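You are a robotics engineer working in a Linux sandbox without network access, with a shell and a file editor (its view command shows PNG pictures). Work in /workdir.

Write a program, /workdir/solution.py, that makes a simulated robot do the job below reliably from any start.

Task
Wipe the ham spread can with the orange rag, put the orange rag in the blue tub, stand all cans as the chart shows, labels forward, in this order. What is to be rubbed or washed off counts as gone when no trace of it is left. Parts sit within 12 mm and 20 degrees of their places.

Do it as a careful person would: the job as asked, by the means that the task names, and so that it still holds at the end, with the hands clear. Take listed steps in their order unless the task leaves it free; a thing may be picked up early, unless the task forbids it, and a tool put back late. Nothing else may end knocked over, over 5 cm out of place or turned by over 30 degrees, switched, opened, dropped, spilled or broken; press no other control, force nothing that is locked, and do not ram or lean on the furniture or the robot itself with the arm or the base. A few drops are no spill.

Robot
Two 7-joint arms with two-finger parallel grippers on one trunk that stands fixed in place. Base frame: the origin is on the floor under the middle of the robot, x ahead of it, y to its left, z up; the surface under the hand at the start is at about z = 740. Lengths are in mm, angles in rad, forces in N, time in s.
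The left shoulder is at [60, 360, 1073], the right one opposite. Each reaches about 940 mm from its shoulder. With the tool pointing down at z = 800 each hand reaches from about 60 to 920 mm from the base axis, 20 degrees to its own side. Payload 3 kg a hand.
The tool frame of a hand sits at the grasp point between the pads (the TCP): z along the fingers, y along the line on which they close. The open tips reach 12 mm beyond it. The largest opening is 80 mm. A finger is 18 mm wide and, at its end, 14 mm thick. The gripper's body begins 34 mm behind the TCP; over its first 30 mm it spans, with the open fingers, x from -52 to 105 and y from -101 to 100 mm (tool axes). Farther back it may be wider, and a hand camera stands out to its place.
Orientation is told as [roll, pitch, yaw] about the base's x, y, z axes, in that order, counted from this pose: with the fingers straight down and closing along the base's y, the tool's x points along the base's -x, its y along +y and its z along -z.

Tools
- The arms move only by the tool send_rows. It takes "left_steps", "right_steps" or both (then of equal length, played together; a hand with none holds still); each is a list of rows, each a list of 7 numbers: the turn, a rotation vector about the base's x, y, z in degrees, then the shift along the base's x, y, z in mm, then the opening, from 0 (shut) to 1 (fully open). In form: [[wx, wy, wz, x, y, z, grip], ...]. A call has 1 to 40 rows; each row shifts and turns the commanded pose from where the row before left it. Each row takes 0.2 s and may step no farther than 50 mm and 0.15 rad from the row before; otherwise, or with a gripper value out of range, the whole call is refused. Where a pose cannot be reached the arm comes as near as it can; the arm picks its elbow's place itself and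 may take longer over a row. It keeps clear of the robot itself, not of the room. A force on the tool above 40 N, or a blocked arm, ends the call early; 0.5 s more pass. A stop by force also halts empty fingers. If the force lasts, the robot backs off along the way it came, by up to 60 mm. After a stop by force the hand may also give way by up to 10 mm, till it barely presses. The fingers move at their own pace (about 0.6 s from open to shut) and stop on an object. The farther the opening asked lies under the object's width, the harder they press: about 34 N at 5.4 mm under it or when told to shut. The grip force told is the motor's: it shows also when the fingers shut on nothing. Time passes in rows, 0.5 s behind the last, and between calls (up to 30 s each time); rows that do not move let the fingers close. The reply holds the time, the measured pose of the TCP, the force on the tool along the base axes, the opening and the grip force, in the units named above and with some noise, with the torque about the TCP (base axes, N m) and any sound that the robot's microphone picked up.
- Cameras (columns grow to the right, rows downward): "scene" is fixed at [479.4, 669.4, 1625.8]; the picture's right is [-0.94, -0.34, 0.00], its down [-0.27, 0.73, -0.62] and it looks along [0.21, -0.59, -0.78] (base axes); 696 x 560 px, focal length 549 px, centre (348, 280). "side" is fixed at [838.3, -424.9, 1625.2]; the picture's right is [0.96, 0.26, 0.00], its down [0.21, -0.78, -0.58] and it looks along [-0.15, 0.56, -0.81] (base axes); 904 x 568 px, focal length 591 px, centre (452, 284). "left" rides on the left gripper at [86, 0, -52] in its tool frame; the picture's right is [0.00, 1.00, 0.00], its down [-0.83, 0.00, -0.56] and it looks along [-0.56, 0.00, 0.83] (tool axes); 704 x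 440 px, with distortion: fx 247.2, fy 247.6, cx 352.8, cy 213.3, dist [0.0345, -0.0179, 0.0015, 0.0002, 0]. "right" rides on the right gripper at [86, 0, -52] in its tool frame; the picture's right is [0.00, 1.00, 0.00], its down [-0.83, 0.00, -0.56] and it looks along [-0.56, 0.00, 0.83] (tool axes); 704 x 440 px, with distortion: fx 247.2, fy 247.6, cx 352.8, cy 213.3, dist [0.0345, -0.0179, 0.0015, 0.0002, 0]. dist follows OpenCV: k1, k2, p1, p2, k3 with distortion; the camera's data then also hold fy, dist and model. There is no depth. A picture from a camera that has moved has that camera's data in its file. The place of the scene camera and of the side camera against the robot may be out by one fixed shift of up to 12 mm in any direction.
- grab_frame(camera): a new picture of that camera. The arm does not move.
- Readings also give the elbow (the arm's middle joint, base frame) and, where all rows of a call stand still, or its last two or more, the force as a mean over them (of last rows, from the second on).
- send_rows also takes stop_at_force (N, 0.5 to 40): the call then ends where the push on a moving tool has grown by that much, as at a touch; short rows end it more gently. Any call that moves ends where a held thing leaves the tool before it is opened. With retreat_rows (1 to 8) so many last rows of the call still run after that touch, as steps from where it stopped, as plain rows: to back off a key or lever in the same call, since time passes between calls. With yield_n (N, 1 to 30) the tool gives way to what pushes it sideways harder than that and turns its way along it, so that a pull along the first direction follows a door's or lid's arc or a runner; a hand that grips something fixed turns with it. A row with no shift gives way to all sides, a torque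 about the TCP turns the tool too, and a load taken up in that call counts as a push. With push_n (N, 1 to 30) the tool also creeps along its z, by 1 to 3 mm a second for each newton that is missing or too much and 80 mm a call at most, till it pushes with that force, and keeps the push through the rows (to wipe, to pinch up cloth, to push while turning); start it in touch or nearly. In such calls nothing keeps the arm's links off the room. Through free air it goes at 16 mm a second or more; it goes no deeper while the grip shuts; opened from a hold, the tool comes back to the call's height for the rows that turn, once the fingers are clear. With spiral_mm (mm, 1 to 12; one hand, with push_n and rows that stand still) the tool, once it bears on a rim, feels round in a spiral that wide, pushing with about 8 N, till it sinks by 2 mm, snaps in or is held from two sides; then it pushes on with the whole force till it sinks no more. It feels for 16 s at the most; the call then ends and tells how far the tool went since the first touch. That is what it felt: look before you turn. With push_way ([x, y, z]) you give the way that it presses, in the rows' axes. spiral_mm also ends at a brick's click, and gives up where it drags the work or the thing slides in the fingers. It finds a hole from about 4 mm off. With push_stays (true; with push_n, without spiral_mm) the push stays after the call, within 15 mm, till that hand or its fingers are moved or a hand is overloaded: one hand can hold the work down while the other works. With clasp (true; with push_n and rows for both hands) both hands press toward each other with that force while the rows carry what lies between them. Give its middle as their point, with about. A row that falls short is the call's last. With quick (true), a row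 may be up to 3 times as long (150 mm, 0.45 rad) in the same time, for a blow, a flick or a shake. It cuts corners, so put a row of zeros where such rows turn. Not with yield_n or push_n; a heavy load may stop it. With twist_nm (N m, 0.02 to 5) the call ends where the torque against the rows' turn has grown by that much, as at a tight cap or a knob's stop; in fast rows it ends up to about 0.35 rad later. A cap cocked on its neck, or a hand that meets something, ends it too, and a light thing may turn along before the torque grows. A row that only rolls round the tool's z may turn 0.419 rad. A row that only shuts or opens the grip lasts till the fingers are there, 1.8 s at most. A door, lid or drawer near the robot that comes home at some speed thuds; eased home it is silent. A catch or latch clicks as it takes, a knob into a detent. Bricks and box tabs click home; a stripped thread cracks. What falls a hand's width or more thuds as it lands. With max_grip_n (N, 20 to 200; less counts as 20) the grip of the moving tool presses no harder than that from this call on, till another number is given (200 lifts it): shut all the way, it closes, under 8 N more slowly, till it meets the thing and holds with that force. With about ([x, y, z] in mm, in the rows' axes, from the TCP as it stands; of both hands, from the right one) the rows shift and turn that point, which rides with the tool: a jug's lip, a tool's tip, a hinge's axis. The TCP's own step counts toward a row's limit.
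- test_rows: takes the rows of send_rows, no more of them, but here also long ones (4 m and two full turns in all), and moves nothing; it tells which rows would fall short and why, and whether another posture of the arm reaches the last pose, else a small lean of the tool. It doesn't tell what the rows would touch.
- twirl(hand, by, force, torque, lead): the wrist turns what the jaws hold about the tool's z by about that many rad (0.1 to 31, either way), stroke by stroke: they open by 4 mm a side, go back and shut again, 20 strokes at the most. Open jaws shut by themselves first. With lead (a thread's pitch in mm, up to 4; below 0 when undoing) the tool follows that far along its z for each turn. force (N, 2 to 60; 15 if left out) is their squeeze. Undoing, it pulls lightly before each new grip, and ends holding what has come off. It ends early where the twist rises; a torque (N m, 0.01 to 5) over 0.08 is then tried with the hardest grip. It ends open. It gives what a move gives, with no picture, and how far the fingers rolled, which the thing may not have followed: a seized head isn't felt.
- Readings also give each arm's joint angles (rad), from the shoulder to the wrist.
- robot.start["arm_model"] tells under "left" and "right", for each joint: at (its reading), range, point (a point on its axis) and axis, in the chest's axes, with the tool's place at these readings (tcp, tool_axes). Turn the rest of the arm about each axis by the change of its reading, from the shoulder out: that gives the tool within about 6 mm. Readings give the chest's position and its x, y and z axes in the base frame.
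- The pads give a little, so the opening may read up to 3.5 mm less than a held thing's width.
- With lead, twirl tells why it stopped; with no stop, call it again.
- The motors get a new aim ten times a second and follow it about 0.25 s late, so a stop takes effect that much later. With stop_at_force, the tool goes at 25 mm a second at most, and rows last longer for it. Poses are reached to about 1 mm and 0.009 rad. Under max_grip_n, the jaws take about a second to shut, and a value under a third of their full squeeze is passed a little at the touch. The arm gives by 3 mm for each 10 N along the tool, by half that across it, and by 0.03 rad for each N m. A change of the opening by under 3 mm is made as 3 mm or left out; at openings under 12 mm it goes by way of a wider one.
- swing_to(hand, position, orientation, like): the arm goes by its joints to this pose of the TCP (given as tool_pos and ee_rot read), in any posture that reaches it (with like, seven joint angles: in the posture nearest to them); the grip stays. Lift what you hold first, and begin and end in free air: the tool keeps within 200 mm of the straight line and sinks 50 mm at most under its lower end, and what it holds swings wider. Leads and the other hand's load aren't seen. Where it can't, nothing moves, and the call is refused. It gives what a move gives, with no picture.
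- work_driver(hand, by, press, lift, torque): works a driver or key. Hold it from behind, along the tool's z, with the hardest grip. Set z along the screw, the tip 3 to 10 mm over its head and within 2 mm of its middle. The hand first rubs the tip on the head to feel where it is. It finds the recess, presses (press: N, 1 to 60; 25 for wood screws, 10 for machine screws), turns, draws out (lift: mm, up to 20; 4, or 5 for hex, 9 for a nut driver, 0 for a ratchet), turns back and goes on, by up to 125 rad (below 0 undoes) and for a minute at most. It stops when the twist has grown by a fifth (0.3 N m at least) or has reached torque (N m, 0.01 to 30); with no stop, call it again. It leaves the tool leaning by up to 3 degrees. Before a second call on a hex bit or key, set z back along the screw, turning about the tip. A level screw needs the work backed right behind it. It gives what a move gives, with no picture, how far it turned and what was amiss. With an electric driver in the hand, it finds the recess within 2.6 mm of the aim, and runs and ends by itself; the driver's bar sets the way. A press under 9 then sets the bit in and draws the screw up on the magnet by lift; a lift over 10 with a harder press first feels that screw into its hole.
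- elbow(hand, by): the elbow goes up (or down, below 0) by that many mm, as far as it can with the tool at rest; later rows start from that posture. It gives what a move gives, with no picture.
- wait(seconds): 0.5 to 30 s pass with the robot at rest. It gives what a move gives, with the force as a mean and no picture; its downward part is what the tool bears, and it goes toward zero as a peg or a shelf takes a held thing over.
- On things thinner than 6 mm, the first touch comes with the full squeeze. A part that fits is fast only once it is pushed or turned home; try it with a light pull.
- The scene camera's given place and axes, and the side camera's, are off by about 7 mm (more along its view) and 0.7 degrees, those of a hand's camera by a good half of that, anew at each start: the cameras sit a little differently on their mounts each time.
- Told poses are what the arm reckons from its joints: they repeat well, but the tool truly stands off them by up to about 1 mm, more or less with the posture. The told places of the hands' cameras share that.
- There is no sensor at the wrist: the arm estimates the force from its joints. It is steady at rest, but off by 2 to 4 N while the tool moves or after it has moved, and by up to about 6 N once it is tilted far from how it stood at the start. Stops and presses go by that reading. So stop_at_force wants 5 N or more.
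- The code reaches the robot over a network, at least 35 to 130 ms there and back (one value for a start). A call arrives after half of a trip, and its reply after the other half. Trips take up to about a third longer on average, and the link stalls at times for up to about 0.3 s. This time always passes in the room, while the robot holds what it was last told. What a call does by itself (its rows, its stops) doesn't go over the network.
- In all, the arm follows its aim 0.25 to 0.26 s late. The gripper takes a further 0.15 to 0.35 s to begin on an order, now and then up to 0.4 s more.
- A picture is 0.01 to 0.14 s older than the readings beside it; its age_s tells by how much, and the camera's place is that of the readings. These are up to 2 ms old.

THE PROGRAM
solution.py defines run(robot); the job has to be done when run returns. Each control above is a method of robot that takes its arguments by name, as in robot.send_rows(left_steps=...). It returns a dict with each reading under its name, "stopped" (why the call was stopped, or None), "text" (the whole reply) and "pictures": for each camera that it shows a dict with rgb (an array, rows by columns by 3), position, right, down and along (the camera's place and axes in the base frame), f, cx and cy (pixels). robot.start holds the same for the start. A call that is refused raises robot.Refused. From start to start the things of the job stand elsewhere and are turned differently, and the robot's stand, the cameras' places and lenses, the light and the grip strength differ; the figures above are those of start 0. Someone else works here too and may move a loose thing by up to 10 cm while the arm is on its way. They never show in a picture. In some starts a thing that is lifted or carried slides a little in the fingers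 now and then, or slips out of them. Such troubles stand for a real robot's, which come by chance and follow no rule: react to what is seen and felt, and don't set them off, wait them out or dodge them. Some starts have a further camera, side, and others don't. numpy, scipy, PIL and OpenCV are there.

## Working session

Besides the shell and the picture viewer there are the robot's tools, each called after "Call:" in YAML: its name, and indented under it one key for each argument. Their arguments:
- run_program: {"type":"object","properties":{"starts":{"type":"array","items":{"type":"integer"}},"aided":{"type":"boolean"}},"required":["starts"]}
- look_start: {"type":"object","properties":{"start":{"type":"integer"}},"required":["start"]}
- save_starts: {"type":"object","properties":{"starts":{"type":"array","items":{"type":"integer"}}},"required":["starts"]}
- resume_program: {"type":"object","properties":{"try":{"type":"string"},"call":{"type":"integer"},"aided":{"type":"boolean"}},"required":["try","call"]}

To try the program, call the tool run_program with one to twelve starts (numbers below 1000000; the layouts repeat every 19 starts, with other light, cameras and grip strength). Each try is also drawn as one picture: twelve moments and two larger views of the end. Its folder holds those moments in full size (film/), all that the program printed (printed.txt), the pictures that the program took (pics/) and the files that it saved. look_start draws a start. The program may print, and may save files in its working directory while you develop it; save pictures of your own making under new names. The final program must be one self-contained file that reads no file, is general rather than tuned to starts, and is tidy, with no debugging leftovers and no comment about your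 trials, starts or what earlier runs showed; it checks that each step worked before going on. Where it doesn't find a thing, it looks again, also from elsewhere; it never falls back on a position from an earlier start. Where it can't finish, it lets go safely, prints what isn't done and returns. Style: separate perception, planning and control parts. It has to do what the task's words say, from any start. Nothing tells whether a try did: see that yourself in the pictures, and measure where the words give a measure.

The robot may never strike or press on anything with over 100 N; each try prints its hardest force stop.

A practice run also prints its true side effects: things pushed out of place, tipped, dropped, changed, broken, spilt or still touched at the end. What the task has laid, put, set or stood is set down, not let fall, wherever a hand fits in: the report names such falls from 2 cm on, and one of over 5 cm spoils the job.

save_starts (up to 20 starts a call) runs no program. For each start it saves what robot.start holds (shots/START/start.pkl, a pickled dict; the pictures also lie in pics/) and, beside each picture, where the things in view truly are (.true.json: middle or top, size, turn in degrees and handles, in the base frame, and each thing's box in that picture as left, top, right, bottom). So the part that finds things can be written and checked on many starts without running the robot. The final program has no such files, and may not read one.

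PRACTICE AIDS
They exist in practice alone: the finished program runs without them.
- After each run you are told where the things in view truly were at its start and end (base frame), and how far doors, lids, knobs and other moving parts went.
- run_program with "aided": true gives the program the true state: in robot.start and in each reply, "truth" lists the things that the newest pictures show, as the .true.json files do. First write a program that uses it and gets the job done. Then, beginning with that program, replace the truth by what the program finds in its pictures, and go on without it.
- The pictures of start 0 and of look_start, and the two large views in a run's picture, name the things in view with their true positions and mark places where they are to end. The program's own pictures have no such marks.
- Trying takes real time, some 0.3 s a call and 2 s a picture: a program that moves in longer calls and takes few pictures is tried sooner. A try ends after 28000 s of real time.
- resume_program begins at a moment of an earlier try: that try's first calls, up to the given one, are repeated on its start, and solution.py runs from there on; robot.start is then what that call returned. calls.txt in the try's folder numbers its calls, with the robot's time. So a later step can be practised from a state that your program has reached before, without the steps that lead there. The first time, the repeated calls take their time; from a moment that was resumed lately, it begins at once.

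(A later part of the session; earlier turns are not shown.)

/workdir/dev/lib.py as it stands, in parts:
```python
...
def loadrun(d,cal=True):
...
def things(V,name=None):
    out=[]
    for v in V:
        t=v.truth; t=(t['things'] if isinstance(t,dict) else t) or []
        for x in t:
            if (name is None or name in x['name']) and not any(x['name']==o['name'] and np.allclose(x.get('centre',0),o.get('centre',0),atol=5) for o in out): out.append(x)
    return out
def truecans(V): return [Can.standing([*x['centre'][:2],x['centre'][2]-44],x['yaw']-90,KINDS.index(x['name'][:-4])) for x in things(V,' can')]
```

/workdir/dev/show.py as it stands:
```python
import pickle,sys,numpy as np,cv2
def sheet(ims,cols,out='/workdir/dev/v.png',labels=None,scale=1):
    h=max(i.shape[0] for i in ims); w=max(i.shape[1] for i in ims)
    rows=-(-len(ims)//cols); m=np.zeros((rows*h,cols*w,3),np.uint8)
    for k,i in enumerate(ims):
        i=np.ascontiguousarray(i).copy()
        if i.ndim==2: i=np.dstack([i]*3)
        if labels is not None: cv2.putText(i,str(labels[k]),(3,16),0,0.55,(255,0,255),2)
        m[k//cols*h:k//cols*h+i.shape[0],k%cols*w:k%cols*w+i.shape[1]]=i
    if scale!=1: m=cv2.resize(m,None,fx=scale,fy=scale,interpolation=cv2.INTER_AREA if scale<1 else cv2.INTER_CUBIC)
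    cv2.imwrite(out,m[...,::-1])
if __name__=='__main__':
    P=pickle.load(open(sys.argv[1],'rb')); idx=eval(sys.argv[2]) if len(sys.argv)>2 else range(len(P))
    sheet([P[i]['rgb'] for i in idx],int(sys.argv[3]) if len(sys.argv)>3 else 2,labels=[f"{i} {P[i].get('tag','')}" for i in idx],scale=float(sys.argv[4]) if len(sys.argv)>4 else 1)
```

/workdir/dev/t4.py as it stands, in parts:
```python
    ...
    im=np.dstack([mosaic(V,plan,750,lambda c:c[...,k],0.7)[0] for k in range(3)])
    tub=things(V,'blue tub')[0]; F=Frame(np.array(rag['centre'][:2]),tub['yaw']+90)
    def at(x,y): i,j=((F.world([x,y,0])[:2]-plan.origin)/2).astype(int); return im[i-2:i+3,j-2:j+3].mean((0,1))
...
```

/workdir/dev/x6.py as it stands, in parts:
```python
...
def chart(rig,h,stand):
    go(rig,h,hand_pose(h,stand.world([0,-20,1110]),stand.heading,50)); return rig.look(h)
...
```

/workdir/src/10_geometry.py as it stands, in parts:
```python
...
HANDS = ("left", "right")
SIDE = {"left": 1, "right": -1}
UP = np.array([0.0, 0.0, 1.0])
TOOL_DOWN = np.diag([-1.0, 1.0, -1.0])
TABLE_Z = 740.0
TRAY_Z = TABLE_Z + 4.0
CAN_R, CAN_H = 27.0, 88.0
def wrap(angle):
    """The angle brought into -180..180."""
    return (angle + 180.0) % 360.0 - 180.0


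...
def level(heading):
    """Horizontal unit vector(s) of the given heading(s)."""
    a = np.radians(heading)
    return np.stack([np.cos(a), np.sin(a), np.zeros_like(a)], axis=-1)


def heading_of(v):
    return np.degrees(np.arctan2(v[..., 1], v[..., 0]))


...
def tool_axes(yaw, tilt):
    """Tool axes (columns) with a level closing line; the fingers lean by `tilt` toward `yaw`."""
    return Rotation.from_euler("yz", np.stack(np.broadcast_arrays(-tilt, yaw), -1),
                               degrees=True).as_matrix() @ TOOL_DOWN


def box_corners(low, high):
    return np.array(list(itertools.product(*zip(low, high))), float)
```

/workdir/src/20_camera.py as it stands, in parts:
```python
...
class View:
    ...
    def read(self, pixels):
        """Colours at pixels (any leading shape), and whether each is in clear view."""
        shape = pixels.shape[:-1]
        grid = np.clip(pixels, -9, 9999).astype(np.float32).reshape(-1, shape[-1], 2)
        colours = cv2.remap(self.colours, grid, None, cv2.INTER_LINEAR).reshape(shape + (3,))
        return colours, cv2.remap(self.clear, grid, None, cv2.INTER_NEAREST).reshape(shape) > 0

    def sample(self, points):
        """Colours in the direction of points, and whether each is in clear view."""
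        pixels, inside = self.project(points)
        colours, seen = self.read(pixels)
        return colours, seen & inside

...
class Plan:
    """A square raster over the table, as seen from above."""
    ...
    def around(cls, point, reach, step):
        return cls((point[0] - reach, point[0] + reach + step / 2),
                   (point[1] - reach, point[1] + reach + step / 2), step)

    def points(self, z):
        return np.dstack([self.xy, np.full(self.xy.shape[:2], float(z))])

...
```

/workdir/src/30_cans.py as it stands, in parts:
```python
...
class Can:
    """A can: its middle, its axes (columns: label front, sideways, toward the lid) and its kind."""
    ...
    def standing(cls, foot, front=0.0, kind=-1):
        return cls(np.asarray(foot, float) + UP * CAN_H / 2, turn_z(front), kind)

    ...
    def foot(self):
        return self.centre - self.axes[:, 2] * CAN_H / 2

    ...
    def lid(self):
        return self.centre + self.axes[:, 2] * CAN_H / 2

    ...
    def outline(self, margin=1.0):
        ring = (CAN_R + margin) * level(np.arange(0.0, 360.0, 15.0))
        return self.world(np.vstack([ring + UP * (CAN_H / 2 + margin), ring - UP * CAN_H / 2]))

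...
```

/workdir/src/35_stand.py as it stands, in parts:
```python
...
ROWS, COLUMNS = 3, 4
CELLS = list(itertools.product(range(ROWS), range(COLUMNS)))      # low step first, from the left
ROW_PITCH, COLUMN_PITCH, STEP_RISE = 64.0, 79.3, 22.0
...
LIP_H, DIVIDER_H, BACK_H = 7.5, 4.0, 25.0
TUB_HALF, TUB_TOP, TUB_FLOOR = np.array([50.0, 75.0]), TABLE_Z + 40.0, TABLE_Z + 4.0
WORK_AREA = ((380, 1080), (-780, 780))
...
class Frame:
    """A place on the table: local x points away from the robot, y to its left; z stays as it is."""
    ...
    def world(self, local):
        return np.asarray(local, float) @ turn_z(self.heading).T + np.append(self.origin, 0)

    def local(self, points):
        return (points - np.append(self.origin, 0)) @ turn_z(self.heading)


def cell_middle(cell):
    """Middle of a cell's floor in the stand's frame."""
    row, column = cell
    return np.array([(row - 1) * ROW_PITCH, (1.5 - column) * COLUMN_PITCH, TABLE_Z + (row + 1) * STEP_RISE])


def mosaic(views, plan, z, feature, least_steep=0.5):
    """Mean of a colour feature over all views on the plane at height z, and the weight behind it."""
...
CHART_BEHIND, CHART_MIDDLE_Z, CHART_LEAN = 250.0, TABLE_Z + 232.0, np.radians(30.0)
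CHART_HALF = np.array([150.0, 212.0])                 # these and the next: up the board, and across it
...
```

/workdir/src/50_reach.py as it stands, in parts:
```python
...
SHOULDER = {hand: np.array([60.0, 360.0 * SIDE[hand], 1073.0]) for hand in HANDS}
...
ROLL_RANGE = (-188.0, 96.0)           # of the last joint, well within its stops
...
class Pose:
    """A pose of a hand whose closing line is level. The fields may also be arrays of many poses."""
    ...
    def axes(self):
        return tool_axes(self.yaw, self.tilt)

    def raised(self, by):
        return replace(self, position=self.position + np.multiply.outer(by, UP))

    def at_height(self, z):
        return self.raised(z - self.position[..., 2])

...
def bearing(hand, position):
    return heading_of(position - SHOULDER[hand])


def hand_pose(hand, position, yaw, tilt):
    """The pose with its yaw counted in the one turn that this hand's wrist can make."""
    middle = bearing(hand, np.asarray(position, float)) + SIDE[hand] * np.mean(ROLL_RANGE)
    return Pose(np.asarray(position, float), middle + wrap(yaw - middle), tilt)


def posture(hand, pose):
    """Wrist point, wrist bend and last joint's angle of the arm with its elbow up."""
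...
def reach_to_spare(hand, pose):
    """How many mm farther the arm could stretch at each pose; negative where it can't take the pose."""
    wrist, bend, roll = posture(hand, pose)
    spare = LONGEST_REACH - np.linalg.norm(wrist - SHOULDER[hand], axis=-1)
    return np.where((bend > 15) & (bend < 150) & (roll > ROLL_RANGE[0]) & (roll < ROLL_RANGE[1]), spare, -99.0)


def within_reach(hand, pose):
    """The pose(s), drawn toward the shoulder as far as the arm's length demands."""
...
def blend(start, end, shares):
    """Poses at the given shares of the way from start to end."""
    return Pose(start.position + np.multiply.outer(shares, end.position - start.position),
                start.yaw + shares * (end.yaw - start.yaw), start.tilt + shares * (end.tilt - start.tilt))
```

View /workdir/dev/v.png

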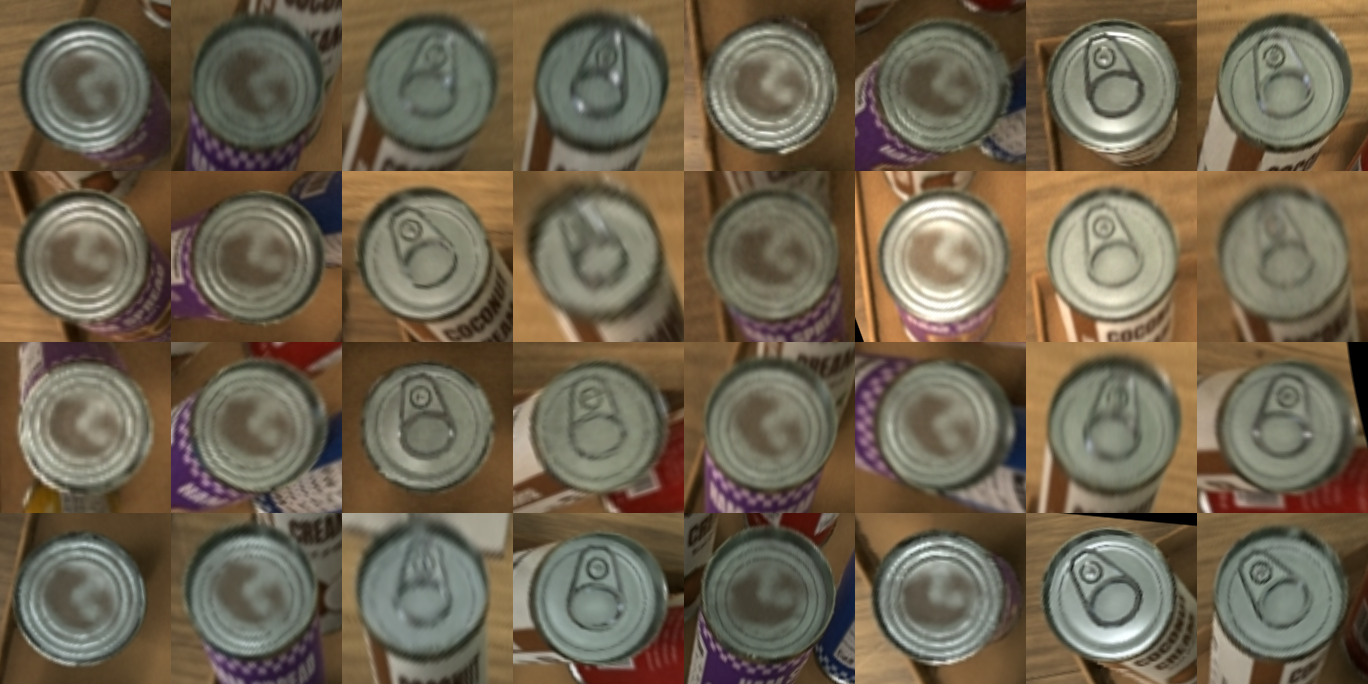

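```bash
cd /workdir && cat > src/40_rag.py <<'E'


# ======================================================================================
# Perception: the rag and the smear
# ======================================================================================

def tones(colours):
    """Red against green, green against blue, and brightness, as logarithms."""
    logs = np.log(colours + 10)
    return np.stack([logs[..., 0] - logs[..., 1], logs[..., 1] - logs[..., 2], logs.mean(-1)], -1)


def rag_shown(view):
    """The view with its first two colours marking the rag's orange and its cream, judged against the wood."""
    tone = tones(cv2.GaussianBlur(view.colours, (0, 0), 1.0))
    sparse = tone[::4, ::4][view.clear[::4, ::4] > 0]
    wood = sparse[(np.abs(sparse[:, 0] - 0.23) < 0.16) & (np.abs(sparse[:, 1] - 0.39) < 0.15)]
    if len(wood) > 100:
        tone -= [*np.median(wood[:, :2], axis=0), np.percentile(wood[:, 2], 75)]
    red, yellow, bright = np.moveaxis(tone, -1, 0)
    orange = (red > 0.22) & (yellow > 0.17) & (np.abs(red - yellow) < 0.25)
    cream = (np.abs(red + 0.11) < 0.07) & (np.abs(yellow + 0.125) < 0.075) & (bright > -0.05)
    marked = copy.copy(view)
    marked.colours = np.dstack([orange, cream, orange | cream]).astype(np.float32)
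    return marked


def rag_patch(marked, plan, z):
    """The spots of the plan that the rag covers, if it lies at height z."""
    orange = ndimage.binary_opening(mosaic(marked, plan, z, lambda marks: marks[..., 0])[0] > 0.6,
                                    iterations=round(4 / plan.step))
    cloth = ndimage.binary_closing(mosaic(marked, plan, z, lambda marks: marks[..., 2])[0] > 0.6,
                                   iterations=round(4 / plan.step))
    pieces, count = ndimage.label(ndimage.binary_opening(cloth, iterations=round(5 / plan.step)))
    amounts = np.bincount(pieces[orange], minlength=count + 1)[1:] * plan.step ** 2
    if count == 0 or amounts.max() < 250:
        return np.zeros_like(cloth)
    return ndimage.binary_fill_holes(pieces == amounts.argmax() + 1)


@dataclass(frozen=True, eq=False)
class Rag:
    """The rag as it lies: a point deep inside it, the heading of its length and the spots that it covers."""
    middle: np.ndarray
    heading: float
    covered: np.ndarray


def find_rag(views, plan, heights):
    """The rag, at that one of the heights where the views agree best about it, or None."""
    marked = [rag_shown(view) for view in views]

    def agreement(z):
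        return np.sum(mosaic(marked, plan, z, lambda marks: marks[..., 0])[0] ** 4)

    z = max(heights, key=agreement)
    patch = rag_patch(marked, plan, z)
    if not patch.any():
        return None
    covered, depth = plan.xy[patch], ndimage.distance_transform_edt(patch)[patch] * plan.step
    off_centre = np.linalg.norm(covered - covered.mean(0), axis=1)
    middle = covered[np.argmax(np.minimum(depth, 25) - 0.4 * off_centre)]
    length = np.linalg.eigh(np.cov(covered.T))[1][:, 1]
    return Rag(np.append(middle, z), float(heading_of(length)), covered)


def smear_on(can, view):
    """How much browner the lid is at its worst spot than on its bare outer ring; None if it is hidden."""
    plan = Plan.around(can.lid, 24, 0.5)
    radius = np.linalg.norm(plan.xy - can.lid[:2], axis=-1)
    colours, seen = view.sample(plan.points(can.lid[2] - 2))
    if not seen[radius < 23].all():
        return None
    brown = ndimage.gaussian_filter(tones(colours)[..., 0], 3.0)
    return float(brown[radius < 18].max() - np.median(brown[(radius > 17) & (radius < 22)]))
E
cat > dev/t5.py <<'E'
exec(open('/workdir/dev/lib.py').read())
ims=[]
for s in (1,2,3,5,9,11,14,16):
    V,m=loadrun(f'runs/006_start{s}'); V=V[:14]
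    t=time.time(); plan=Plan(*WORK_AREA,3.0); rag=find_rag(V,plan,(750,775,800,835)); t=time.time()-t
    tr=things(V,'orange rag')[0]
    cans=truecans(V); ham=[c for c in cans if c.kind==0][0]
    print(s,round(t,1),rag.middle-tr['centre'],round(rag.heading),len(rag.covered)*9,[round(smear_on(ham,v) or 0,2) for v in V if np.linalg.norm(v.position-ham.lid)<330],
      [round(max(smear_on(c,v) or 0 for v in V if np.linalg.norm(v.position-c.lid)<330),2) for c in cans if c.kind in(3,4)])
    mk=[rag_shown(v) for v in V]
    im=np.dstack([mosaic(mk,plan,750,lambda c:c[...,k])[0] for k in (0,1)]+[rag_patch(mk,plan,750)])
    ims.append((im*255).astype(np.uint8)[::-1,::-1])
sheet(ims,3)
E
python3 dev/t5.py
```

```text
1 2.7 [ 8. -2. -1.] 105 8568 [0.13, 0.14, 0.14, 0.14] [0.02, 0.04, 0.04, 0.03, 0.02]
2 2.8 [ 6.  4. -1.] 87 10368 [0.13, 0.12, 0, 0.14, 0.13] [0.02, 0.02, 0.01, 0.04, 0.02]
3 3.3 [4. 2. 0.] 74 10944 [0.14, 0.13, 0.14] [0.02, 0.02, 0.02, 0.01, 0.03]
5 2.5 [ 7.  5. -1.] 106 9171 [0.13, 0.13, 0.14, 0.15, 0.14, 0.15, 0] [0.05, 0.01, 0.02, 0.04, 0.02]
9 2.7 [ 8.  7. -1.] 94 9603 [0.14, 0.14, 0.12, 0.12, 0, 0.14, 0.14] [0.02, 0.02, 0.03, 0.03, 0.02]
11 2.6 [ 5. -2.  0.] 63 10737 [0.13, 0] [0.03, 0.04, 0.03, 0.02, 0]
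14 2.9 [ 5. -6.  0.] 68 10053 [0.13, 0.13, 0.14] [0.04, 0, 0.04, 0.02, 0.02]
16 2.9 [6. 5. 0.] 96 9585 [0.13, 0.13, 0.13, 0.14] [0.01, 0, 0.03, 0.03, 0.02]
```

View /workdir/dev/v.png

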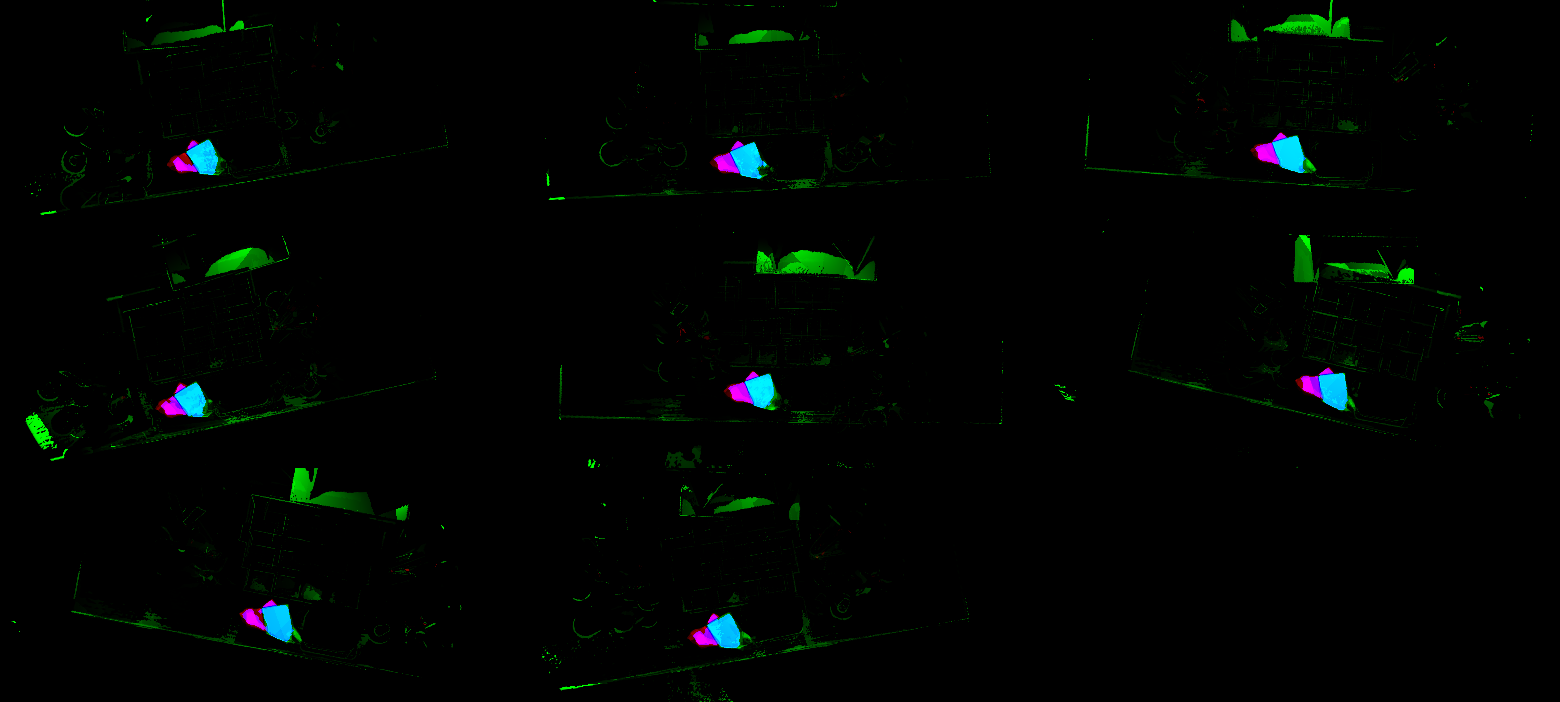

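```bash
cd /workdir && ls shots/5/pics runs/006_start5/film | head -40; python3 - <<'E'
exec(open('/workdir/dev/lib.py').read())
import os
fs=[f for f in ['shots/5/pics/000_scene.png','shots/11/pics/000_scene.png','runs/006_start5/film/'+sorted(os.listdir('runs/006_start5/film'))[-1]] if os.path.exists(f)]
ims=[cv2.imread(f)[...,::-1] for f in fs]
V,m=loadrun('runs/006_start5'); ims.append(V[1].rgb)
sheet(ims,2,scale=0.8)
E
```

```text
runs/006_start5/film:
00_0s.png
01_6s.png
02_12s.png
03_12s.png
04_20s.png
05_26s.png
06_33s.png
07_41s.png
08_47s.png
09_47s.png
10_71s.png
11_71s.png

shots/5/pics:
000_left.json
000_left.png
000_left.true.json
000_right.json
000_right.png
000_right.true.json
000_scene.json
000_scene.png
000_scene.true.json
000_side.json
000_side.png
000_side.true.json
```

View /workdir/dev/v.png

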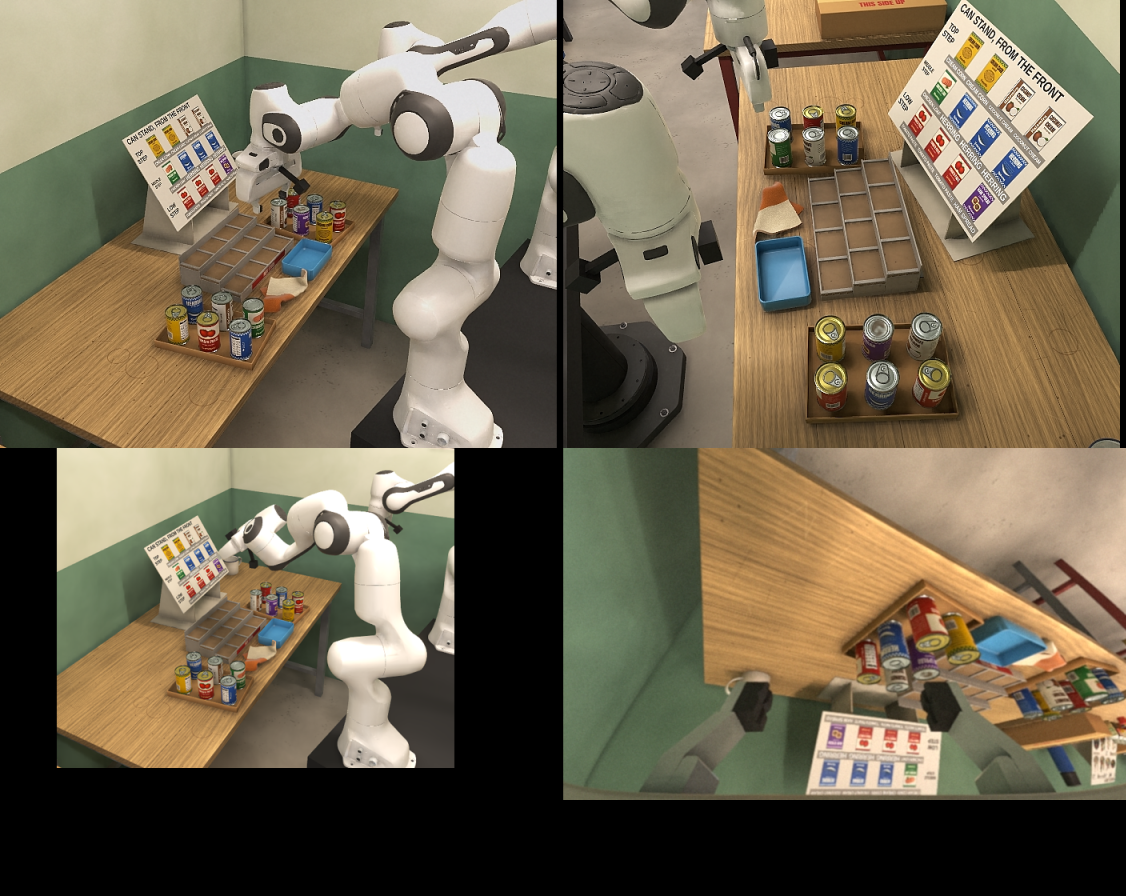

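```bash
cd /workdir && cat > src/45_scene.py <<'E'


# ======================================================================================
# What is known of the scene
# ======================================================================================

@dataclass(eq=False)
class Scene:
    """The things on the table as last seen."""
    stand: Frame
    stand_seen_by: dict               # the stand's frame as each hand's own camera places it
    chart: Frame                      # a guess until the chart has been read
    wanted: dict = None               # the kind of can for each cell
    tub: Frame = None
    rag: Rag = None
    cans: list = field(default_factory=list)
    bare_spots: list = field(default_factory=list)      # where a can may be stood for a new grip

    @property
    def forward(self):
        return self.stand.heading + 180.0

    def cell_foot(self, cell, hand=None):
        return self.stand_seen_by.get(hand, self.stand).world(cell_middle(cell))

    def cell_of(self, can):
        """The cell that the can stands in or on, or None."""
        cell = min(CELLS, key=lambda cell: np.linalg.norm(self.cell_foot(cell) - can.foot))
        return cell if np.linalg.norm(self.cell_foot(cell) - can.foot) < 35 else None

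    def is_home(self, can):
        """Whether the can stands as the chart shows, with a good margin to what is allowed."""
        cell = self.cell_of(can)
        return (cell is not None and self.wanted[cell] == can.kind and can.lean < 4
                and np.linalg.norm(self.cell_foot(cell) - can.foot) < 8.5
                and abs(wrap(can.front - self.forward)) < 11)

    def open_cells(self):
        done = {self.cell_of(can) for can in self.cans if self.is_home(can)}
        return [cell for cell in CELLS if cell not in done]

    def cans_but(self, can):
        return [other for other in self.cans if other is not can]
E
cat > src/55_room.py <<'E'


# ======================================================================================
# Planning: room for the hand, and ways through the air
# ======================================================================================

def box_edges(low, high, spacing=14.0):
    """Points along the edges of a box."""
    marks = [np.linspace(a, b, int(np.ceil(abs(b - a) / spacing)) + 1) for a, b in zip(low, high)]
    points = np.array(list(itertools.product(*marks)))
    return points[np.sum((points == low) | (points == high), axis=1) >= 2]


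HAND_BODY = np.vstack([                                               # tool frame
    box_edges((-21, -102, -110), (21, 102, -34), 19.0),
    box_edges((-52, -15, -80), (-30, 15, -44)),
    box_edges((75, -13, -84), (111, 13, -48)),
    np.linspace((28, 0, -88), (80, 0, -62), 5),
    *(48 * level(np.arange(0.0, 360.0, 30.0)) - UP * back for back in (110, 170, 250))])
HANGING_RAG = np.vstack([radius * level(np.arange(0.0, 360.0, 30.0)) + UP * down
                         for radius, down in ((25, 10), (55, 70), (55, 135), (20, 150))])


def finger_points(gap):
    one = np.vstack([box_edges((-10.5, gap / 2, -6), (10.5, gap / 2 + 15, 12.5), 11.0),
                     box_corners((-10.5, gap / 2 + 15, -35), (10.5, gap / 2 + 26, -25))])
    return np.vstack([one, one * [1, -1, 1]])


def hand_points(gap, load=()):
    return np.vstack([HAND_BODY, finger_points(gap), np.reshape(load, (-1, 3))])


def placed(pose, points):
    """Points of the tool frame at each of the poses."""
    return pose.position[..., None, :] + points @ np.swapaxes(pose.axes, -1, -2)


def room_to_can(points, can):
    """Distance of points from a can and from all that is under it."""
    axis = can.axes[:, 2]
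    feet = [can.centre] if can.lean < 8 else [can.centre + axis * along for along in (-30, 0, 30)]
    top = can.centre[2] + abs(axis[2]) * CAN_H / 2 + np.hypot(*axis[:2]) * CAN_R
    aside = np.min([np.linalg.norm(points[..., :2] - foot[:2], axis=-1) for foot in feet], axis=0)
    return np.maximum(aside - CAN_R - (can.lean >= 8) * 5, points[..., 2] - top)


class Obstacles:
    """What a hand must keep clear of. Everything counts as solid down to the table."""

    def __init__(self, scene=None, but=None, floor=TABLE_Z + 24):
        self.cans, self.blocks, self.chart, self.floor = [], [], None, floor
        if scene is not None:
            self.cans, self.chart = scene.cans_but(but), scene.chart
            for row in range(ROWS):
                middle = cell_middle((row, 1.5))
                self.blocks.append((Frame(scene.stand.world(middle)[:2], scene.stand.heading),
                                    (ROW_PITCH / 2 + 3, 2 * COLUMN_PITCH + 5),
                                    middle[2] + (BACK_H if row == ROWS - 1 else LIP_H)))
            if scene.tub is not None:
                self.blocks.append((scene.tub, TUB_HALF, TUB_TOP + 8))

    def room(self, points):
        """The least distance of each set of points (last axis but one) from the obstacles."""
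        room = points[..., 2] - self.floor
        low, high = points.reshape(-1, 3).min(0), points.reshape(-1, 3).max(0)
        for can in self.cans:
            if np.all((can.centre > low - 90) & (can.centre < high + 90)):
                room = np.minimum(room, room_to_can(points, can))
        for frame, half, top in self.blocks:
            aside = np.max(np.abs(frame.local(points)[..., :2]) - half, axis=-1)
            room = np.minimum(room, np.maximum(aside, points[..., 2] - top))
        if self.chart is not None:
            x, y, z = np.moveaxis(self.chart.local(points) - UP * CHART_MIDDLE_Z, -1, 0)
            before = z * np.sin(CHART_LEAN) - x * np.cos(CHART_LEAN)
            room = np.minimum(room, np.max([before, np.abs(y) - CHART_HALF[1],
                                            z - CHART_HALF[0] * np.cos(CHART_LEAN)], axis=0) - 6)
        return room.min(-1)


OVER_CANS = TRAY_Z + CAN_H + 14.0     # all that travels stays above any can that stands at table height
TRAVEL_ROOM = 12.0


def plain_route(hand, start, goal, obstacles, points):
    """Legs that go up, across as low as the obstacles allow, and down; or None."""
    shares = np.linspace(0, 1, 25)
    hangs = np.max(-placed(blend(start, goal, shares).at_height(0.0), points)[..., 2])
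    lowest = max(start.position[2], goal.position[2], OVER_CANS + hangs)
    for z in lowest + np.arange(0, 130, 8.0):
        across = within_reach(hand, blend(start.at_height(z), goal.at_height(z), shares))
        if reach_to_spare(hand, across[1:]).min() < -5:
            return None
        if obstacles.room(placed(across, points)).min() >= TRAVEL_ROOM:
            up = within_reach(hand, blend(start, start.at_height(z), shares[::4]))
            down = within_reach(hand, blend(goal.at_height(z), goal, shares[::4]))
            return [leg for leg in (up, across, down) if leg is across or np.ptp(leg.position[:, 2]) > 0.5]
    return None


def route(hand, start, goal, obstacles, points):
    """A plain route if there is one, or else one that turns the hand at a place nearer the robot."""
    legs = plain_route(hand, start, goal, obstacles, points)
    if legs is None:
        z = max(start.position[2], goal.position[2], OVER_CANS + 120)
        near = np.array([570.0, SIDE[hand] * 200.0, z])
        stops = [start] + [Pose(near, pose.yaw - bearing(hand, pose.position) + bearing(hand, near), 0.0)
                           for pose in (start, goal)] + [goal]
        parts = [plain_route(hand, a, b, obstacles, points) for a, b in zip(stops, stops[1:])]
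        legs = None if any(part is None for part in parts) else sum(parts, [])
    return legs
E
cat > src/60_moves.py <<'E'


# ======================================================================================
# Planning: which can goes where next, and in what grip
# ======================================================================================

YAW_STEP = 5.0
GRIPS = np.meshgrid(np.arange(0, 360, YAW_STEP), [0.0, 15, -15, 30, -30, 45, -45], [20.0, 15, 11], indexing="ij")
OPEN_GAP, RELEASE_GAP = 67.0, 62.0
LIFT = CAN_H + 15.0


@dataclass(frozen=True, eq=False)
class Move:
    """A can taken by one hand and stood at `foot` with its label toward `front`."""
    hand: str
    can: Can
    yaw: float
    tilt: float
    depth: float                      # of the TCP under the lid
    foot: np.ndarray
    front: float
    end_yaw: float
    end_tilt: float

    def pick_pose(self, can):
        return hand_pose(self.hand, can.lid - can.axes[:, 2] * self.depth, self.yaw, self.tilt)

    def place_pose(self):
        return hand_pose(self.hand, self.foot + UP * (CAN_H - self.depth), self.end_yaw, self.end_tilt)


def grip_costs(hand, foot, obstacles):
    """How awkward each of GRIPS (yaw, tilt, depth) is on a can standing at foot; infinite if impossible."""
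    yaw, tilt, depth = GRIPS
    costs = np.full(yaw.shape, np.inf)
    pose = hand_pose(hand, foot + UP * (CAN_H - depth[..., None]), yaw, tilt)
    spare = np.minimum(reach_to_spare(hand, pose), reach_to_spare(hand, pose.raised(LIFT)))
    fits = spare > 3
    if fits.any():
        pose, spare = pose[fits], spare[fits]
        points = placed(pose, hand_points(OPEN_GAP - 2))
        own_room = room_to_can(points[:, :len(HAND_BODY)], Can.standing(foot)).min(-1)
        room = np.minimum(obstacles.room(points), own_room + 1)
        roll = (posture(hand, pose)[2] - np.mean(ROLL_RANGE)) / np.ptp(ROLL_RANGE) * 2
        costs[fits] = np.where(room < 3.5, np.inf,
                               np.abs(pose.tilt) / 15 * np.where(pose.tilt < 0, 1.3, 1.0) + (20 - depth[fits]) / 8
                               + 0.3 * np.maximum(10 - room, 0) + 0.04 * np.maximum(20 - spare, 0) + roll ** 4)
    return costs


def turn_costs(pick, place):
    """For each step of turn between picking and placing: the cost of every grip that does both."""
    return np.array([pick + np.roll(place, -steps, axis=0) for steps in range(len(pick))])


class Planner:
    """Finds the next move for a scene as it stands."""

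    def __init__(self, scene):
        self.scene, self.tables = scene, {}

    def costs(self, hand, can, foot):
        near = np.linalg.norm(can.foot - foot) < 220
        key = (hand, can if near else None, tuple(np.round(foot)))
        if key not in self.tables:
            self.tables[key] = grip_costs(hand, foot, Obstacles(self.scene, but=can))
        return self.tables[key]

    def is_free(self, can, foot):
        return all(room_to_can(foot + UP * 30, other) > CAN_R + 4 for other in self.scene.cans_but(can))

    def between(self, can, start, end):
        """Costs by hand, turn and grip of taking the can from one foot to another."""
        return np.array([turn_costs(self.costs(hand, can, start), self.costs(hand, can, end)) for hand in HANDS])

    def candidates(self, can, foot, front, extra=0.0):
        """The best few direct moves of a can, with their costs."""
        turn = wrap(front - can.front)
        costs = self.between(can, can.foot, foot)[:, round(turn / YAW_STEP) % len(GRIPS[0])]
        for hand, table in zip(HANDS, costs):
            for index in np.argsort(table, axis=None)[:24:2]:
                yaw, tilt, depth = (values.flat[index] for values in GRIPS)
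                if np.isfinite(table.flat[index]):
                    yield table.flat[index] + extra, Move(hand, can, yaw, tilt, depth, foot, front, yaw + turn, tilt)

    def by_way_of(self, can, spot, foot):
        """First moves to a spot, turning the can so that a second move takes it on to foot."""
        first, second = (self.between(can, *ends).min((0, 2, 3, 4)) for ends in ((can.foot, spot), (spot, foot)))
        second = ndimage.maximum_filter1d(second, 3, mode="wrap")
        steps = np.arange(len(first))
        second = second[(round(wrap(self.scene.forward - can.front) / YAW_STEP) - steps) % len(steps)]
        best = np.argmin(first + second)
        if np.isfinite(second[best]):
            yield from self.candidates(can, spot, can.front + best * YAW_STEP, second[best])

    def spots_for(self, can):
        scene = self.scene
        spots = scene.bare_spots + [scene.cell_foot(cell) for cell in scene.open_cells()]
        return [spot for spot in spots if self.is_free(can, spot)]

    def first_workable(self, candidates):
        """The cheapest of the moves for which there is a way through the air."""
        for _, move in sorted(candidates, key=lambda candidate: candidate[0]):
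            pick = move.pick_pose(move.can)
            load = (move.can.outline() - pick.position) @ pick.axes
            if route(move.hand, pick, move.place_pose().raised(15.0), Obstacles(self.scene, but=move.can),
                     hand_points(2 * CAN_R, load)):
                return move
        return None

    def next_move(self):
        """A move toward filling the lowest open step, or None if there is none."""
        scene = self.scene
        loose = [can for can in scene.cans if not scene.is_home(can) and can.lean < 8]
        for row in range(ROWS):
            jobs = [(can, scene.cell_foot(cell)) for cell in scene.open_cells() for can in loose
                    if cell[0] == row and can.kind == scene.wanted[cell] and self.is_free(can, scene.cell_foot(cell))]
            move = (self.first_workable(found for can, foot in jobs
                                        for found in self.candidates(can, foot, scene.forward))
                    or self.first_workable(found for can, foot in jobs for spot in self.spots_for(can)
                                           for found in self.by_way_of(can, spot, foot)))
            if move:
                return move
        return None
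E
cat > dev/t_plan.py <<'E'
exec(open('/workdir/dev/lib.py').read())
import json
TR={1:(1044,233,-85),2:(1034,66,-92),3:(1066,30,-88),5:(1062,112,-73),9:(1061,-116,-94),11:(1039,-165,-91),14:(1060,-288,-100),16:(1036,112,-92)}
ST={1:(790.1,136.8,9.7),2:(778,46,3),3:(793.2,-37.8,-4),5:(764.5,181,12.4),9:(782.9,-8.5,-1),11:(773.3,-198.9,-13.4),14:(784,-143.4,-11),16:(773.5,135.4,9.7)}
for s in map(int,sys.argv[1:]):
    V,m=loadrun(f'runs/006_start{s}'); st=Frame(np.array(ST[s][:2]),ST[s][2]); x,y,a=TR[s]
    ch=Frame(Frame(np.array([x,y],float),a+90).world([-22.3,0,0])[:2],a+90); tub=things(V,'blue tub')[0]
    sc=Scene(st,{},ch,dict(zip(CELLS,[2,2,2,0,5,3,3,3,1,1,4,4])),Frame(np.array(tub['centre'][:2]),tub['yaw']+90),cans=truecans(V))
    sc.bare_spots=[np.r_[things(V,'orange rag')[0]['centre'][:2],740.]]
    print('start',s,len(sc.cans)); out=[]; t=time.time()
    while sc.open_cells() and len(out)<25:
        mv=Planner(sc).next_move()
        if mv is None: print('STUCK',sc.open_cells()); break
        new=Can.standing(mv.foot,mv.front,mv.can.kind)
        if sc.cell_of(mv.can) is None and mv.can.foot[2]>742: sc.bare_spots.append(mv.can.foot)
        sc.cans[sc.cans.index(mv.can)]=new
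        out.append(f"{mv.hand[0]}{mv.can.kind}>{sc.cell_of(new)}{'' if sc.is_home(new) else '*'} t{mv.tilt:.0f} d{mv.depth:.0f}")
    print(round(time.time()-t),' | '.join(out))
E
(python3 dev/t_plan.py 1 2 3 5 > /tmp/a.txt 2>&1 &  python3 dev/t_plan.py 9 11 14 16 > /tmp/b.txt 2>&1; wait); cat /tmp/a.txt /tmp/b.txt
```

```text
start 1 12
Traceback (most recent call last):
  File "/workdir/dev/t_plan.py", line 12, in <module>
    mv=Planner(sc).next_move()
  File "/workdir/src/60_moves.py", line 119, in next_move
    move = (self.first_workable(found for can, foot in jobs
            ~~~~~~~~~~~~~~~~~~~^^^^^^^^^^^^^^^^^^^^^^^^^^^^
  File "/workdir/src/60_moves.py", line 104, in first_workable
    for _, move in sorted(candidates, key=lambda candidate: candidate[0]):
                   ~~~~~~^^^^^^^^^^^^^^^^^^^^^^^^^^^^^^^^^^^^^^^^^^^^^^^^
  File "/workdir/src/60_moves.py", line 120, in <genexpr>
    for found in self.candidates(can, foot, scene.forward))
                 ~~~~~~~~~~~~~~~^^^^^^^^^^^^^^^^^^^^^^^^^^
  File "/workdir/src/60_moves.py", line 80, in candidates
    costs = self.between(can, can.foot, foot)[:, round(turn / YAW_STEP) % len(GRIPS[0])]
            ~~~~~~~~~~~~^^^^^^^^^^^^^^^^^^^^^
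  File "/workdir/src/60_moves.py", line 75, in between
    return np.array([turn_costs(self.costs(hand, can, start), self.costs(hand, can, end)) for hand in HANDS])
                                ~~~~~~~~~~^^^^^^^^^^^^^^^^^^
  File "/workdir/src/60_moves.py", line 67, in costs
    self.tables[key] = grip_costs(hand, foot, Obstacles(self.scene, but=can))
                       ~~~~~~~~~~^^^^^^^^^^^^^^^^^^^^^^^^^^^^^^^^^^^^^^^^^^^^
  File "/workdir/src/60_moves.py", line 38, in grip_costs
    spare = np.minimum(reach_to_spare(hand, pose), reach_to_spare(hand, pose.raised(LIFT)))
                       ~~~~~~~~~~~~~~^^^^^^^^^^^^
  File "/workdir/src/50_reach.py", line 65, in reach_to_spare
    wrist, bend, roll = posture(hand, pose)
                        ~~~~~~~^^^^^^^^^^^^
  File "/workdir/src/50_reach.py", line 47, in posture
    x, y, z = np.moveaxis(pose.axes, -1, 0)
                          ^^^^^^^^^
  File "/workdir/src/50_reach.py", line 23, in axes
    return tool_axes(self.yaw, self.tilt)
  File "/workdir/src/10_geometry.py", line 42, in tool_axes
    return Rotation.from_euler("yz", np.stack(np.broadcast_arrays(-tilt, yaw), -1),
           ~~~~~~~~~~~~~~~~~~~^^^^^^^^^^^^^^^^^^^^^^^^^^^^^^^^^^^^^^^^^^^^^^^^^^^^^
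  File "scipy/spatial/transform/_rotation.pyx", line 1428, in scipy.spatial.transform._rotation.Rotation.from_euler
  File "scipy/spatial/transform/_rotation.pyx", line 541, in scipy.spatial.transform._rotation._format_angles
ValueError: Expected `angles` to be at most 2-dimensional with width equal to number of axes specified, got (72, 7, 3, 2) for shape
start 9 12
Traceback (most recent call last):
  File "/workdir/dev/t_plan.py", line 12, in <module>
    mv=Planner(sc).next_move()
  File "/workdir/src/60_moves.py", line 119, in next_move
    move = (self.first_workable(found for can, foot in jobs
            ~~~~~~~~~~~~~~~~~~~^^^^^^^^^^^^^^^^^^^^^^^^^^^^
  File "/workdir/src/60_moves.py", line 104, in first_workable
    for _, move in sorted(candidates, key=lambda candidate: candidate[0]):
                   ~~~~~~^^^^^^^^^^^^^^^^^^^^^^^^^^^^^^^^^^^^^^^^^^^^^^^^
  File "/workdir/src/60_moves.py", line 120, in <genexpr>
    for found in self.candidates(can, foot, scene.forward))
                 ~~~~~~~~~~~~~~~^^^^^^^^^^^^^^^^^^^^^^^^^^
  File "/workdir/src/60_moves.py", line 80, in candidates
    costs = self.between(can, can.foot, foot)[:, round(turn / YAW_STEP) % len(GRIPS[0])]
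            ~~~~~~~~~~~~^^^^^^^^^^^^^^^^^^^^^
  File "/workdir/src/60_moves.py", line 75, in between
    return np.array([turn_costs(self.costs(hand, can, start), self.costs(hand, can, end)) for hand in HANDS])
                                ~~~~~~~~~~^^^^^^^^^^^^^^^^^^
  File "/workdir/src/60_moves.py", line 67, in costs
    self.tables[key] = grip_costs(hand, foot, Obstacles(self.scene, but=can))
                       ~~~~~~~~~~^^^^^^^^^^^^^^^^^^^^^^^^^^^^^^^^^^^^^^^^^^^^
  File "/workdir/src/60_moves.py", line 38, in grip_costs
    spare = np.minimum(reach_to_spare(hand, pose), reach_to_spare(hand, pose.raised(LIFT)))
                       ~~~~~~~~~~~~~~^^^^^^^^^^^^
  File "/workdir/src/50_reach.py", line 65, in reach_to_spare
    wrist, bend, roll = posture(hand, pose)
                        ~~~~~~~^^^^^^^^^^^^
  File "/workdir/src/50_reach.py", line 47, in posture
    x, y, z = np.moveaxis(pose.axes, -1, 0)
                          ^^^^^^^^^
  File "/workdir/src/50_reach.py", line 23, in axes
    return tool_axes(self.yaw, self.tilt)
  File "/workdir/src/10_geometry.py", line 42, in tool_axes
    return Rotation.from_euler("yz", np.stack(np.broadcast_arrays(-tilt, yaw), -1),
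           ~~~~~~~~~~~~~~~~~~~^^^^^^^^^^^^^^^^^^^^^^^^^^^^^^^^^^^^^^^^^^^^^^^^^^^^^
  File "scipy/spatial/transform/_rotation.pyx", line 1428, in scipy.spatial.transform._rotation.Rotation.from_euler
  File "scipy/spatial/transform/_rotation.pyx", line 541, in scipy.spatial.transform._rotation._format_angles
ValueError: Expected `angles` to be at most 2-dimensional with width equal to number of axes specified, got (72, 7, 3, 2) for shape
```

```bash
cd /workdir && python3 - <<'E'
s=open('src/10_geometry.py').read()
a=s.index('    return Rotation.from_euler("yz"'); b=s.index('def box_corners')
s=s[:a]+'''    ahead, lean = level(yaw), np.radians(tilt)[..., None]
    return np.stack(np.broadcast_arrays(-ahead * np.cos(lean) - UP * np.sin(lean), level(yaw + 90),
                                        ahead * np.sin(lean) - UP * np.cos(lean)), axis=-1)


'''+s[b:]
open('src/10_geometry.py','w').write(s)
exec(open('/workdir/dev/lib.py').read())
print(np.abs(tool_axes(33,21)-Rotation.from_euler("yz",[-21,33],degrees=True).as_matrix()@TOOL_DOWN).max())
E
export OMP_NUM_THREADS=1 OPENBLAS_NUM_THREADS=1; (python3 dev/t_plan.py 1 2 3 5 > /tmp/a.txt 2>&1 &  python3 dev/t_plan.py 9 11 14 16 > /tmp/b.txt 2>&1; wait); tail -n 12 /tmp/a.txt /tmp/b.txt
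```

```text
2.220446049250313e-16
==> /tmp/a.txt <==
start 1 12
16 l2>(0, 0) t0 d20 | r0>(0, 3) t0 d20 | r2>(0, 2) t15 d15 | r2>None* t15 d20 | l2>(0, 1) t0 d20 | l3>(1, 1) t0 d20 | l5>(1, 0) t0 d20 | l3>(1, 2) t0 d20 | r3>(1, 3) t30 d15 | l1>(2, 0) t0 d20 | l1>(2, 1) t15 d20 | l4>(2, 2) t-45 d11 | r4>None* t30 d20 | l4>(2, 3) t30 d11
start 2 12
16 r2>(0, 2) t0 d20 | r0>(0, 3) t0 d20 | l2>(0, 0) t0 d20 | r2>(0, 1) t15 d20 | l3>(1, 1) t0 d20 | l5>(1, 0) t0 d20 | r3>(1, 3) t0 d20 | l3>(1, 2) t15 d11 | l1>(2, 0) t15 d20 | r4>(2, 3) t30 d20 | l1>(2, 1) t15 d20 | l4>None* t0 d20 | l4>(2, 2) t30 d11
start 3 12
21 r2>(0, 2) t0 d20 | r0>(0, 3) t0 d20 | l2>(0, 0) t0 d20 | r2>(0, 1)* t15 d15 | r2>(0, 1) t0 d20 | r3>(1, 3) t0 d20 | l5>(1, 0) t15 d20 | l3>(1, 1) t15 d15 | l3>(1, 2) t-30 d11 | r4>(2, 3) t15 d20 | r1>(2, 1) t-45 d11 | l1>None* t15 d20 | l1>(2, 0) t30 d20 | l4>None* t0 d20 | r4>(2, 2) t30 d11
start 5 12
22 l2>(0, 0) t0 d20 | r0>(0, 3) t0 d20 | r2>(0, 2) t15 d15 | r2>None* t15 d20 | l2>(0, 1) t0 d20 | l3>(1, 1) t0 d20 | l5>(1, 0) t0 d20 | l3>(1, 2) t0 d20 | r3>(1, 3) t30 d20 | l1>(2, 0) t0 d20 | l1>(2, 1) t0 d20 | l4>(2, 2) t-15 d20 | r4>None* t15 d20 | l4>(2, 3) t30 d20

==> /tmp/b.txt <==
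start 9 12
21 r2>(0, 1) t0 d20 | r0>(0, 3) t0 d20 | l2>(0, 0) t0 d20 | r2>(0, 2) t0 d15 | r3>(1, 3) t0 d20 | l5>(1, 0) t0 d20 | l3>(1, 1) t-15 d15 | l3>(1, 2) t15 d15 | r4>(2, 3) t15 d20 | l1>(2, 0) t15 d20 | l4>None* t0 d20 | r4>(2, 2) t30 d20 | l1>None* t15 d20 | l1>(2, 1) t30 d11
start 11 12
21 r2>(0, 0) t0 d20 | r0>(0, 3) t0 d20 | r2>(0, 2) t0 d15 | l2>(0, 1) t15 d15 | r3>(1, 3) t0 d20 | r3>(1, 1) t15 d15 | r5>(1, 0) t15 d15 | l3>None* t30 d11 | r3>(1, 2) t0 d20 | r4>(2, 3) t0 d20 | r4>(2, 2) t15 d15 | r1>(2, 1) t-15 d20 | l1>None* t30 d20 | r1>(2, 0) t30 d20
start 14 12
STUCK [(1, 2), (2, 0)]
27 r2>(0, 1) t0 d20 | r0>(0, 3) t0 d20 | r2>(0, 2) t0 d15 | l2>(0, 0) t15 d15 | r3>(1, 3) t0 d20 | l5>(1, 0) t30 d15 | l3>(1, 1) t30 d20 | r4>(2, 3) t0 d20 | r1>(2, 1) t15 d20 | l4>None* t15 d20 | r4>(2, 2) t15 d20
start 16 12
14 r0>(0, 3) t0 d20 | l2>(0, 0) t0 d20 | r2>(0, 2) t15 d15 | r2>None* t15 d20 | l2>(0, 1) t0 d20 | l3>(1, 1) t0 d20 | l5>(1, 0) t0 d20 | l3>(1, 2) t0 d20 | r3>(1, 3) t15 d20 | l1>(2, 0) t0 d20 | l4>(2, 2) t15 d20 | l1>(2, 1) t15 d15 | r4>(2, 3) t45 d15
```

```bash
cd /workdir && cat > dev/layouts.py <<'E'
import json
ST={0:(770,144.5,10.7),1:(790.1,136.8,9.7),2:(778,46,3),3:(793.2,-37.8,-4),5:(764.5,181,12.4),9:(782.9,-8.5,-1),11:(773.3,-198.9,-13.4),14:(784,-143.4,-11),16:(773.5,135.4,9.7)}
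def shot(s):
    out=[]
    for f in glob.glob(f'/workdir/shots/{s}/pics/*.true.json'):
        for x in json.load(open(f))['things']:
            if not any(x['name']==o['name'] and np.allclose(x.get('centre',0),o.get('centre',0),atol=5) for o in out): out.append(x)
    return out
E
python3 - <<'E'
exec(open('/workdir/dev/lib.py').read()); exec(open('/workdir/dev/layouts.py').read())
for s in range(19):
    T=shot(s); tub=[x for x in T if x['name']=='blue tub'][0]; rag=[x for x in T if x['name']=='orange rag'][0]
    cans=[x for x in T if ' can' in x['name']]
    far=sorted([min(np.linalg.norm((np.array(c['centre'])-SHOULDER[h])[:2]) for h in HANDS) for c in cans])[-3:]
    F=Frame(np.array(tub['centre'][:2]),tub['yaw']+90)
    print(s,len(cans),tub['centre'][:2],tub['yaw']+90,np.round(far),(F.local(np.array([*ST[s][:2],0]))[:2],round(ST[s][2]-F.heading,1)) if s in ST else '')
for c in shot(14):
    if ' can' in c['name'] and c['centre'][1]>0: print(c['name'],c['centre'])
for t in (0,15,30,45,60):
    print(t,[ (max([r for r in range(600,1100,2) if reach_to_spare('left',hand_pose('left',(60+r,360,z),0,t))>3] or [0]),) for z in (812,915)], posture('left',hand_pose('left',(60+850,360,812),0,t))[1], posture('left',hand_pose('left',(60+900,360,915),0,t))[1])
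E
```

```text
0 12 [614.0, 9.0] 15.0 [774. 802. 812.] (array([185.75,  90.51]), -4.3)Traceback (most recent call last):
  File "<stdin>", line 3, in <module>
IndexError: list index out of range
```

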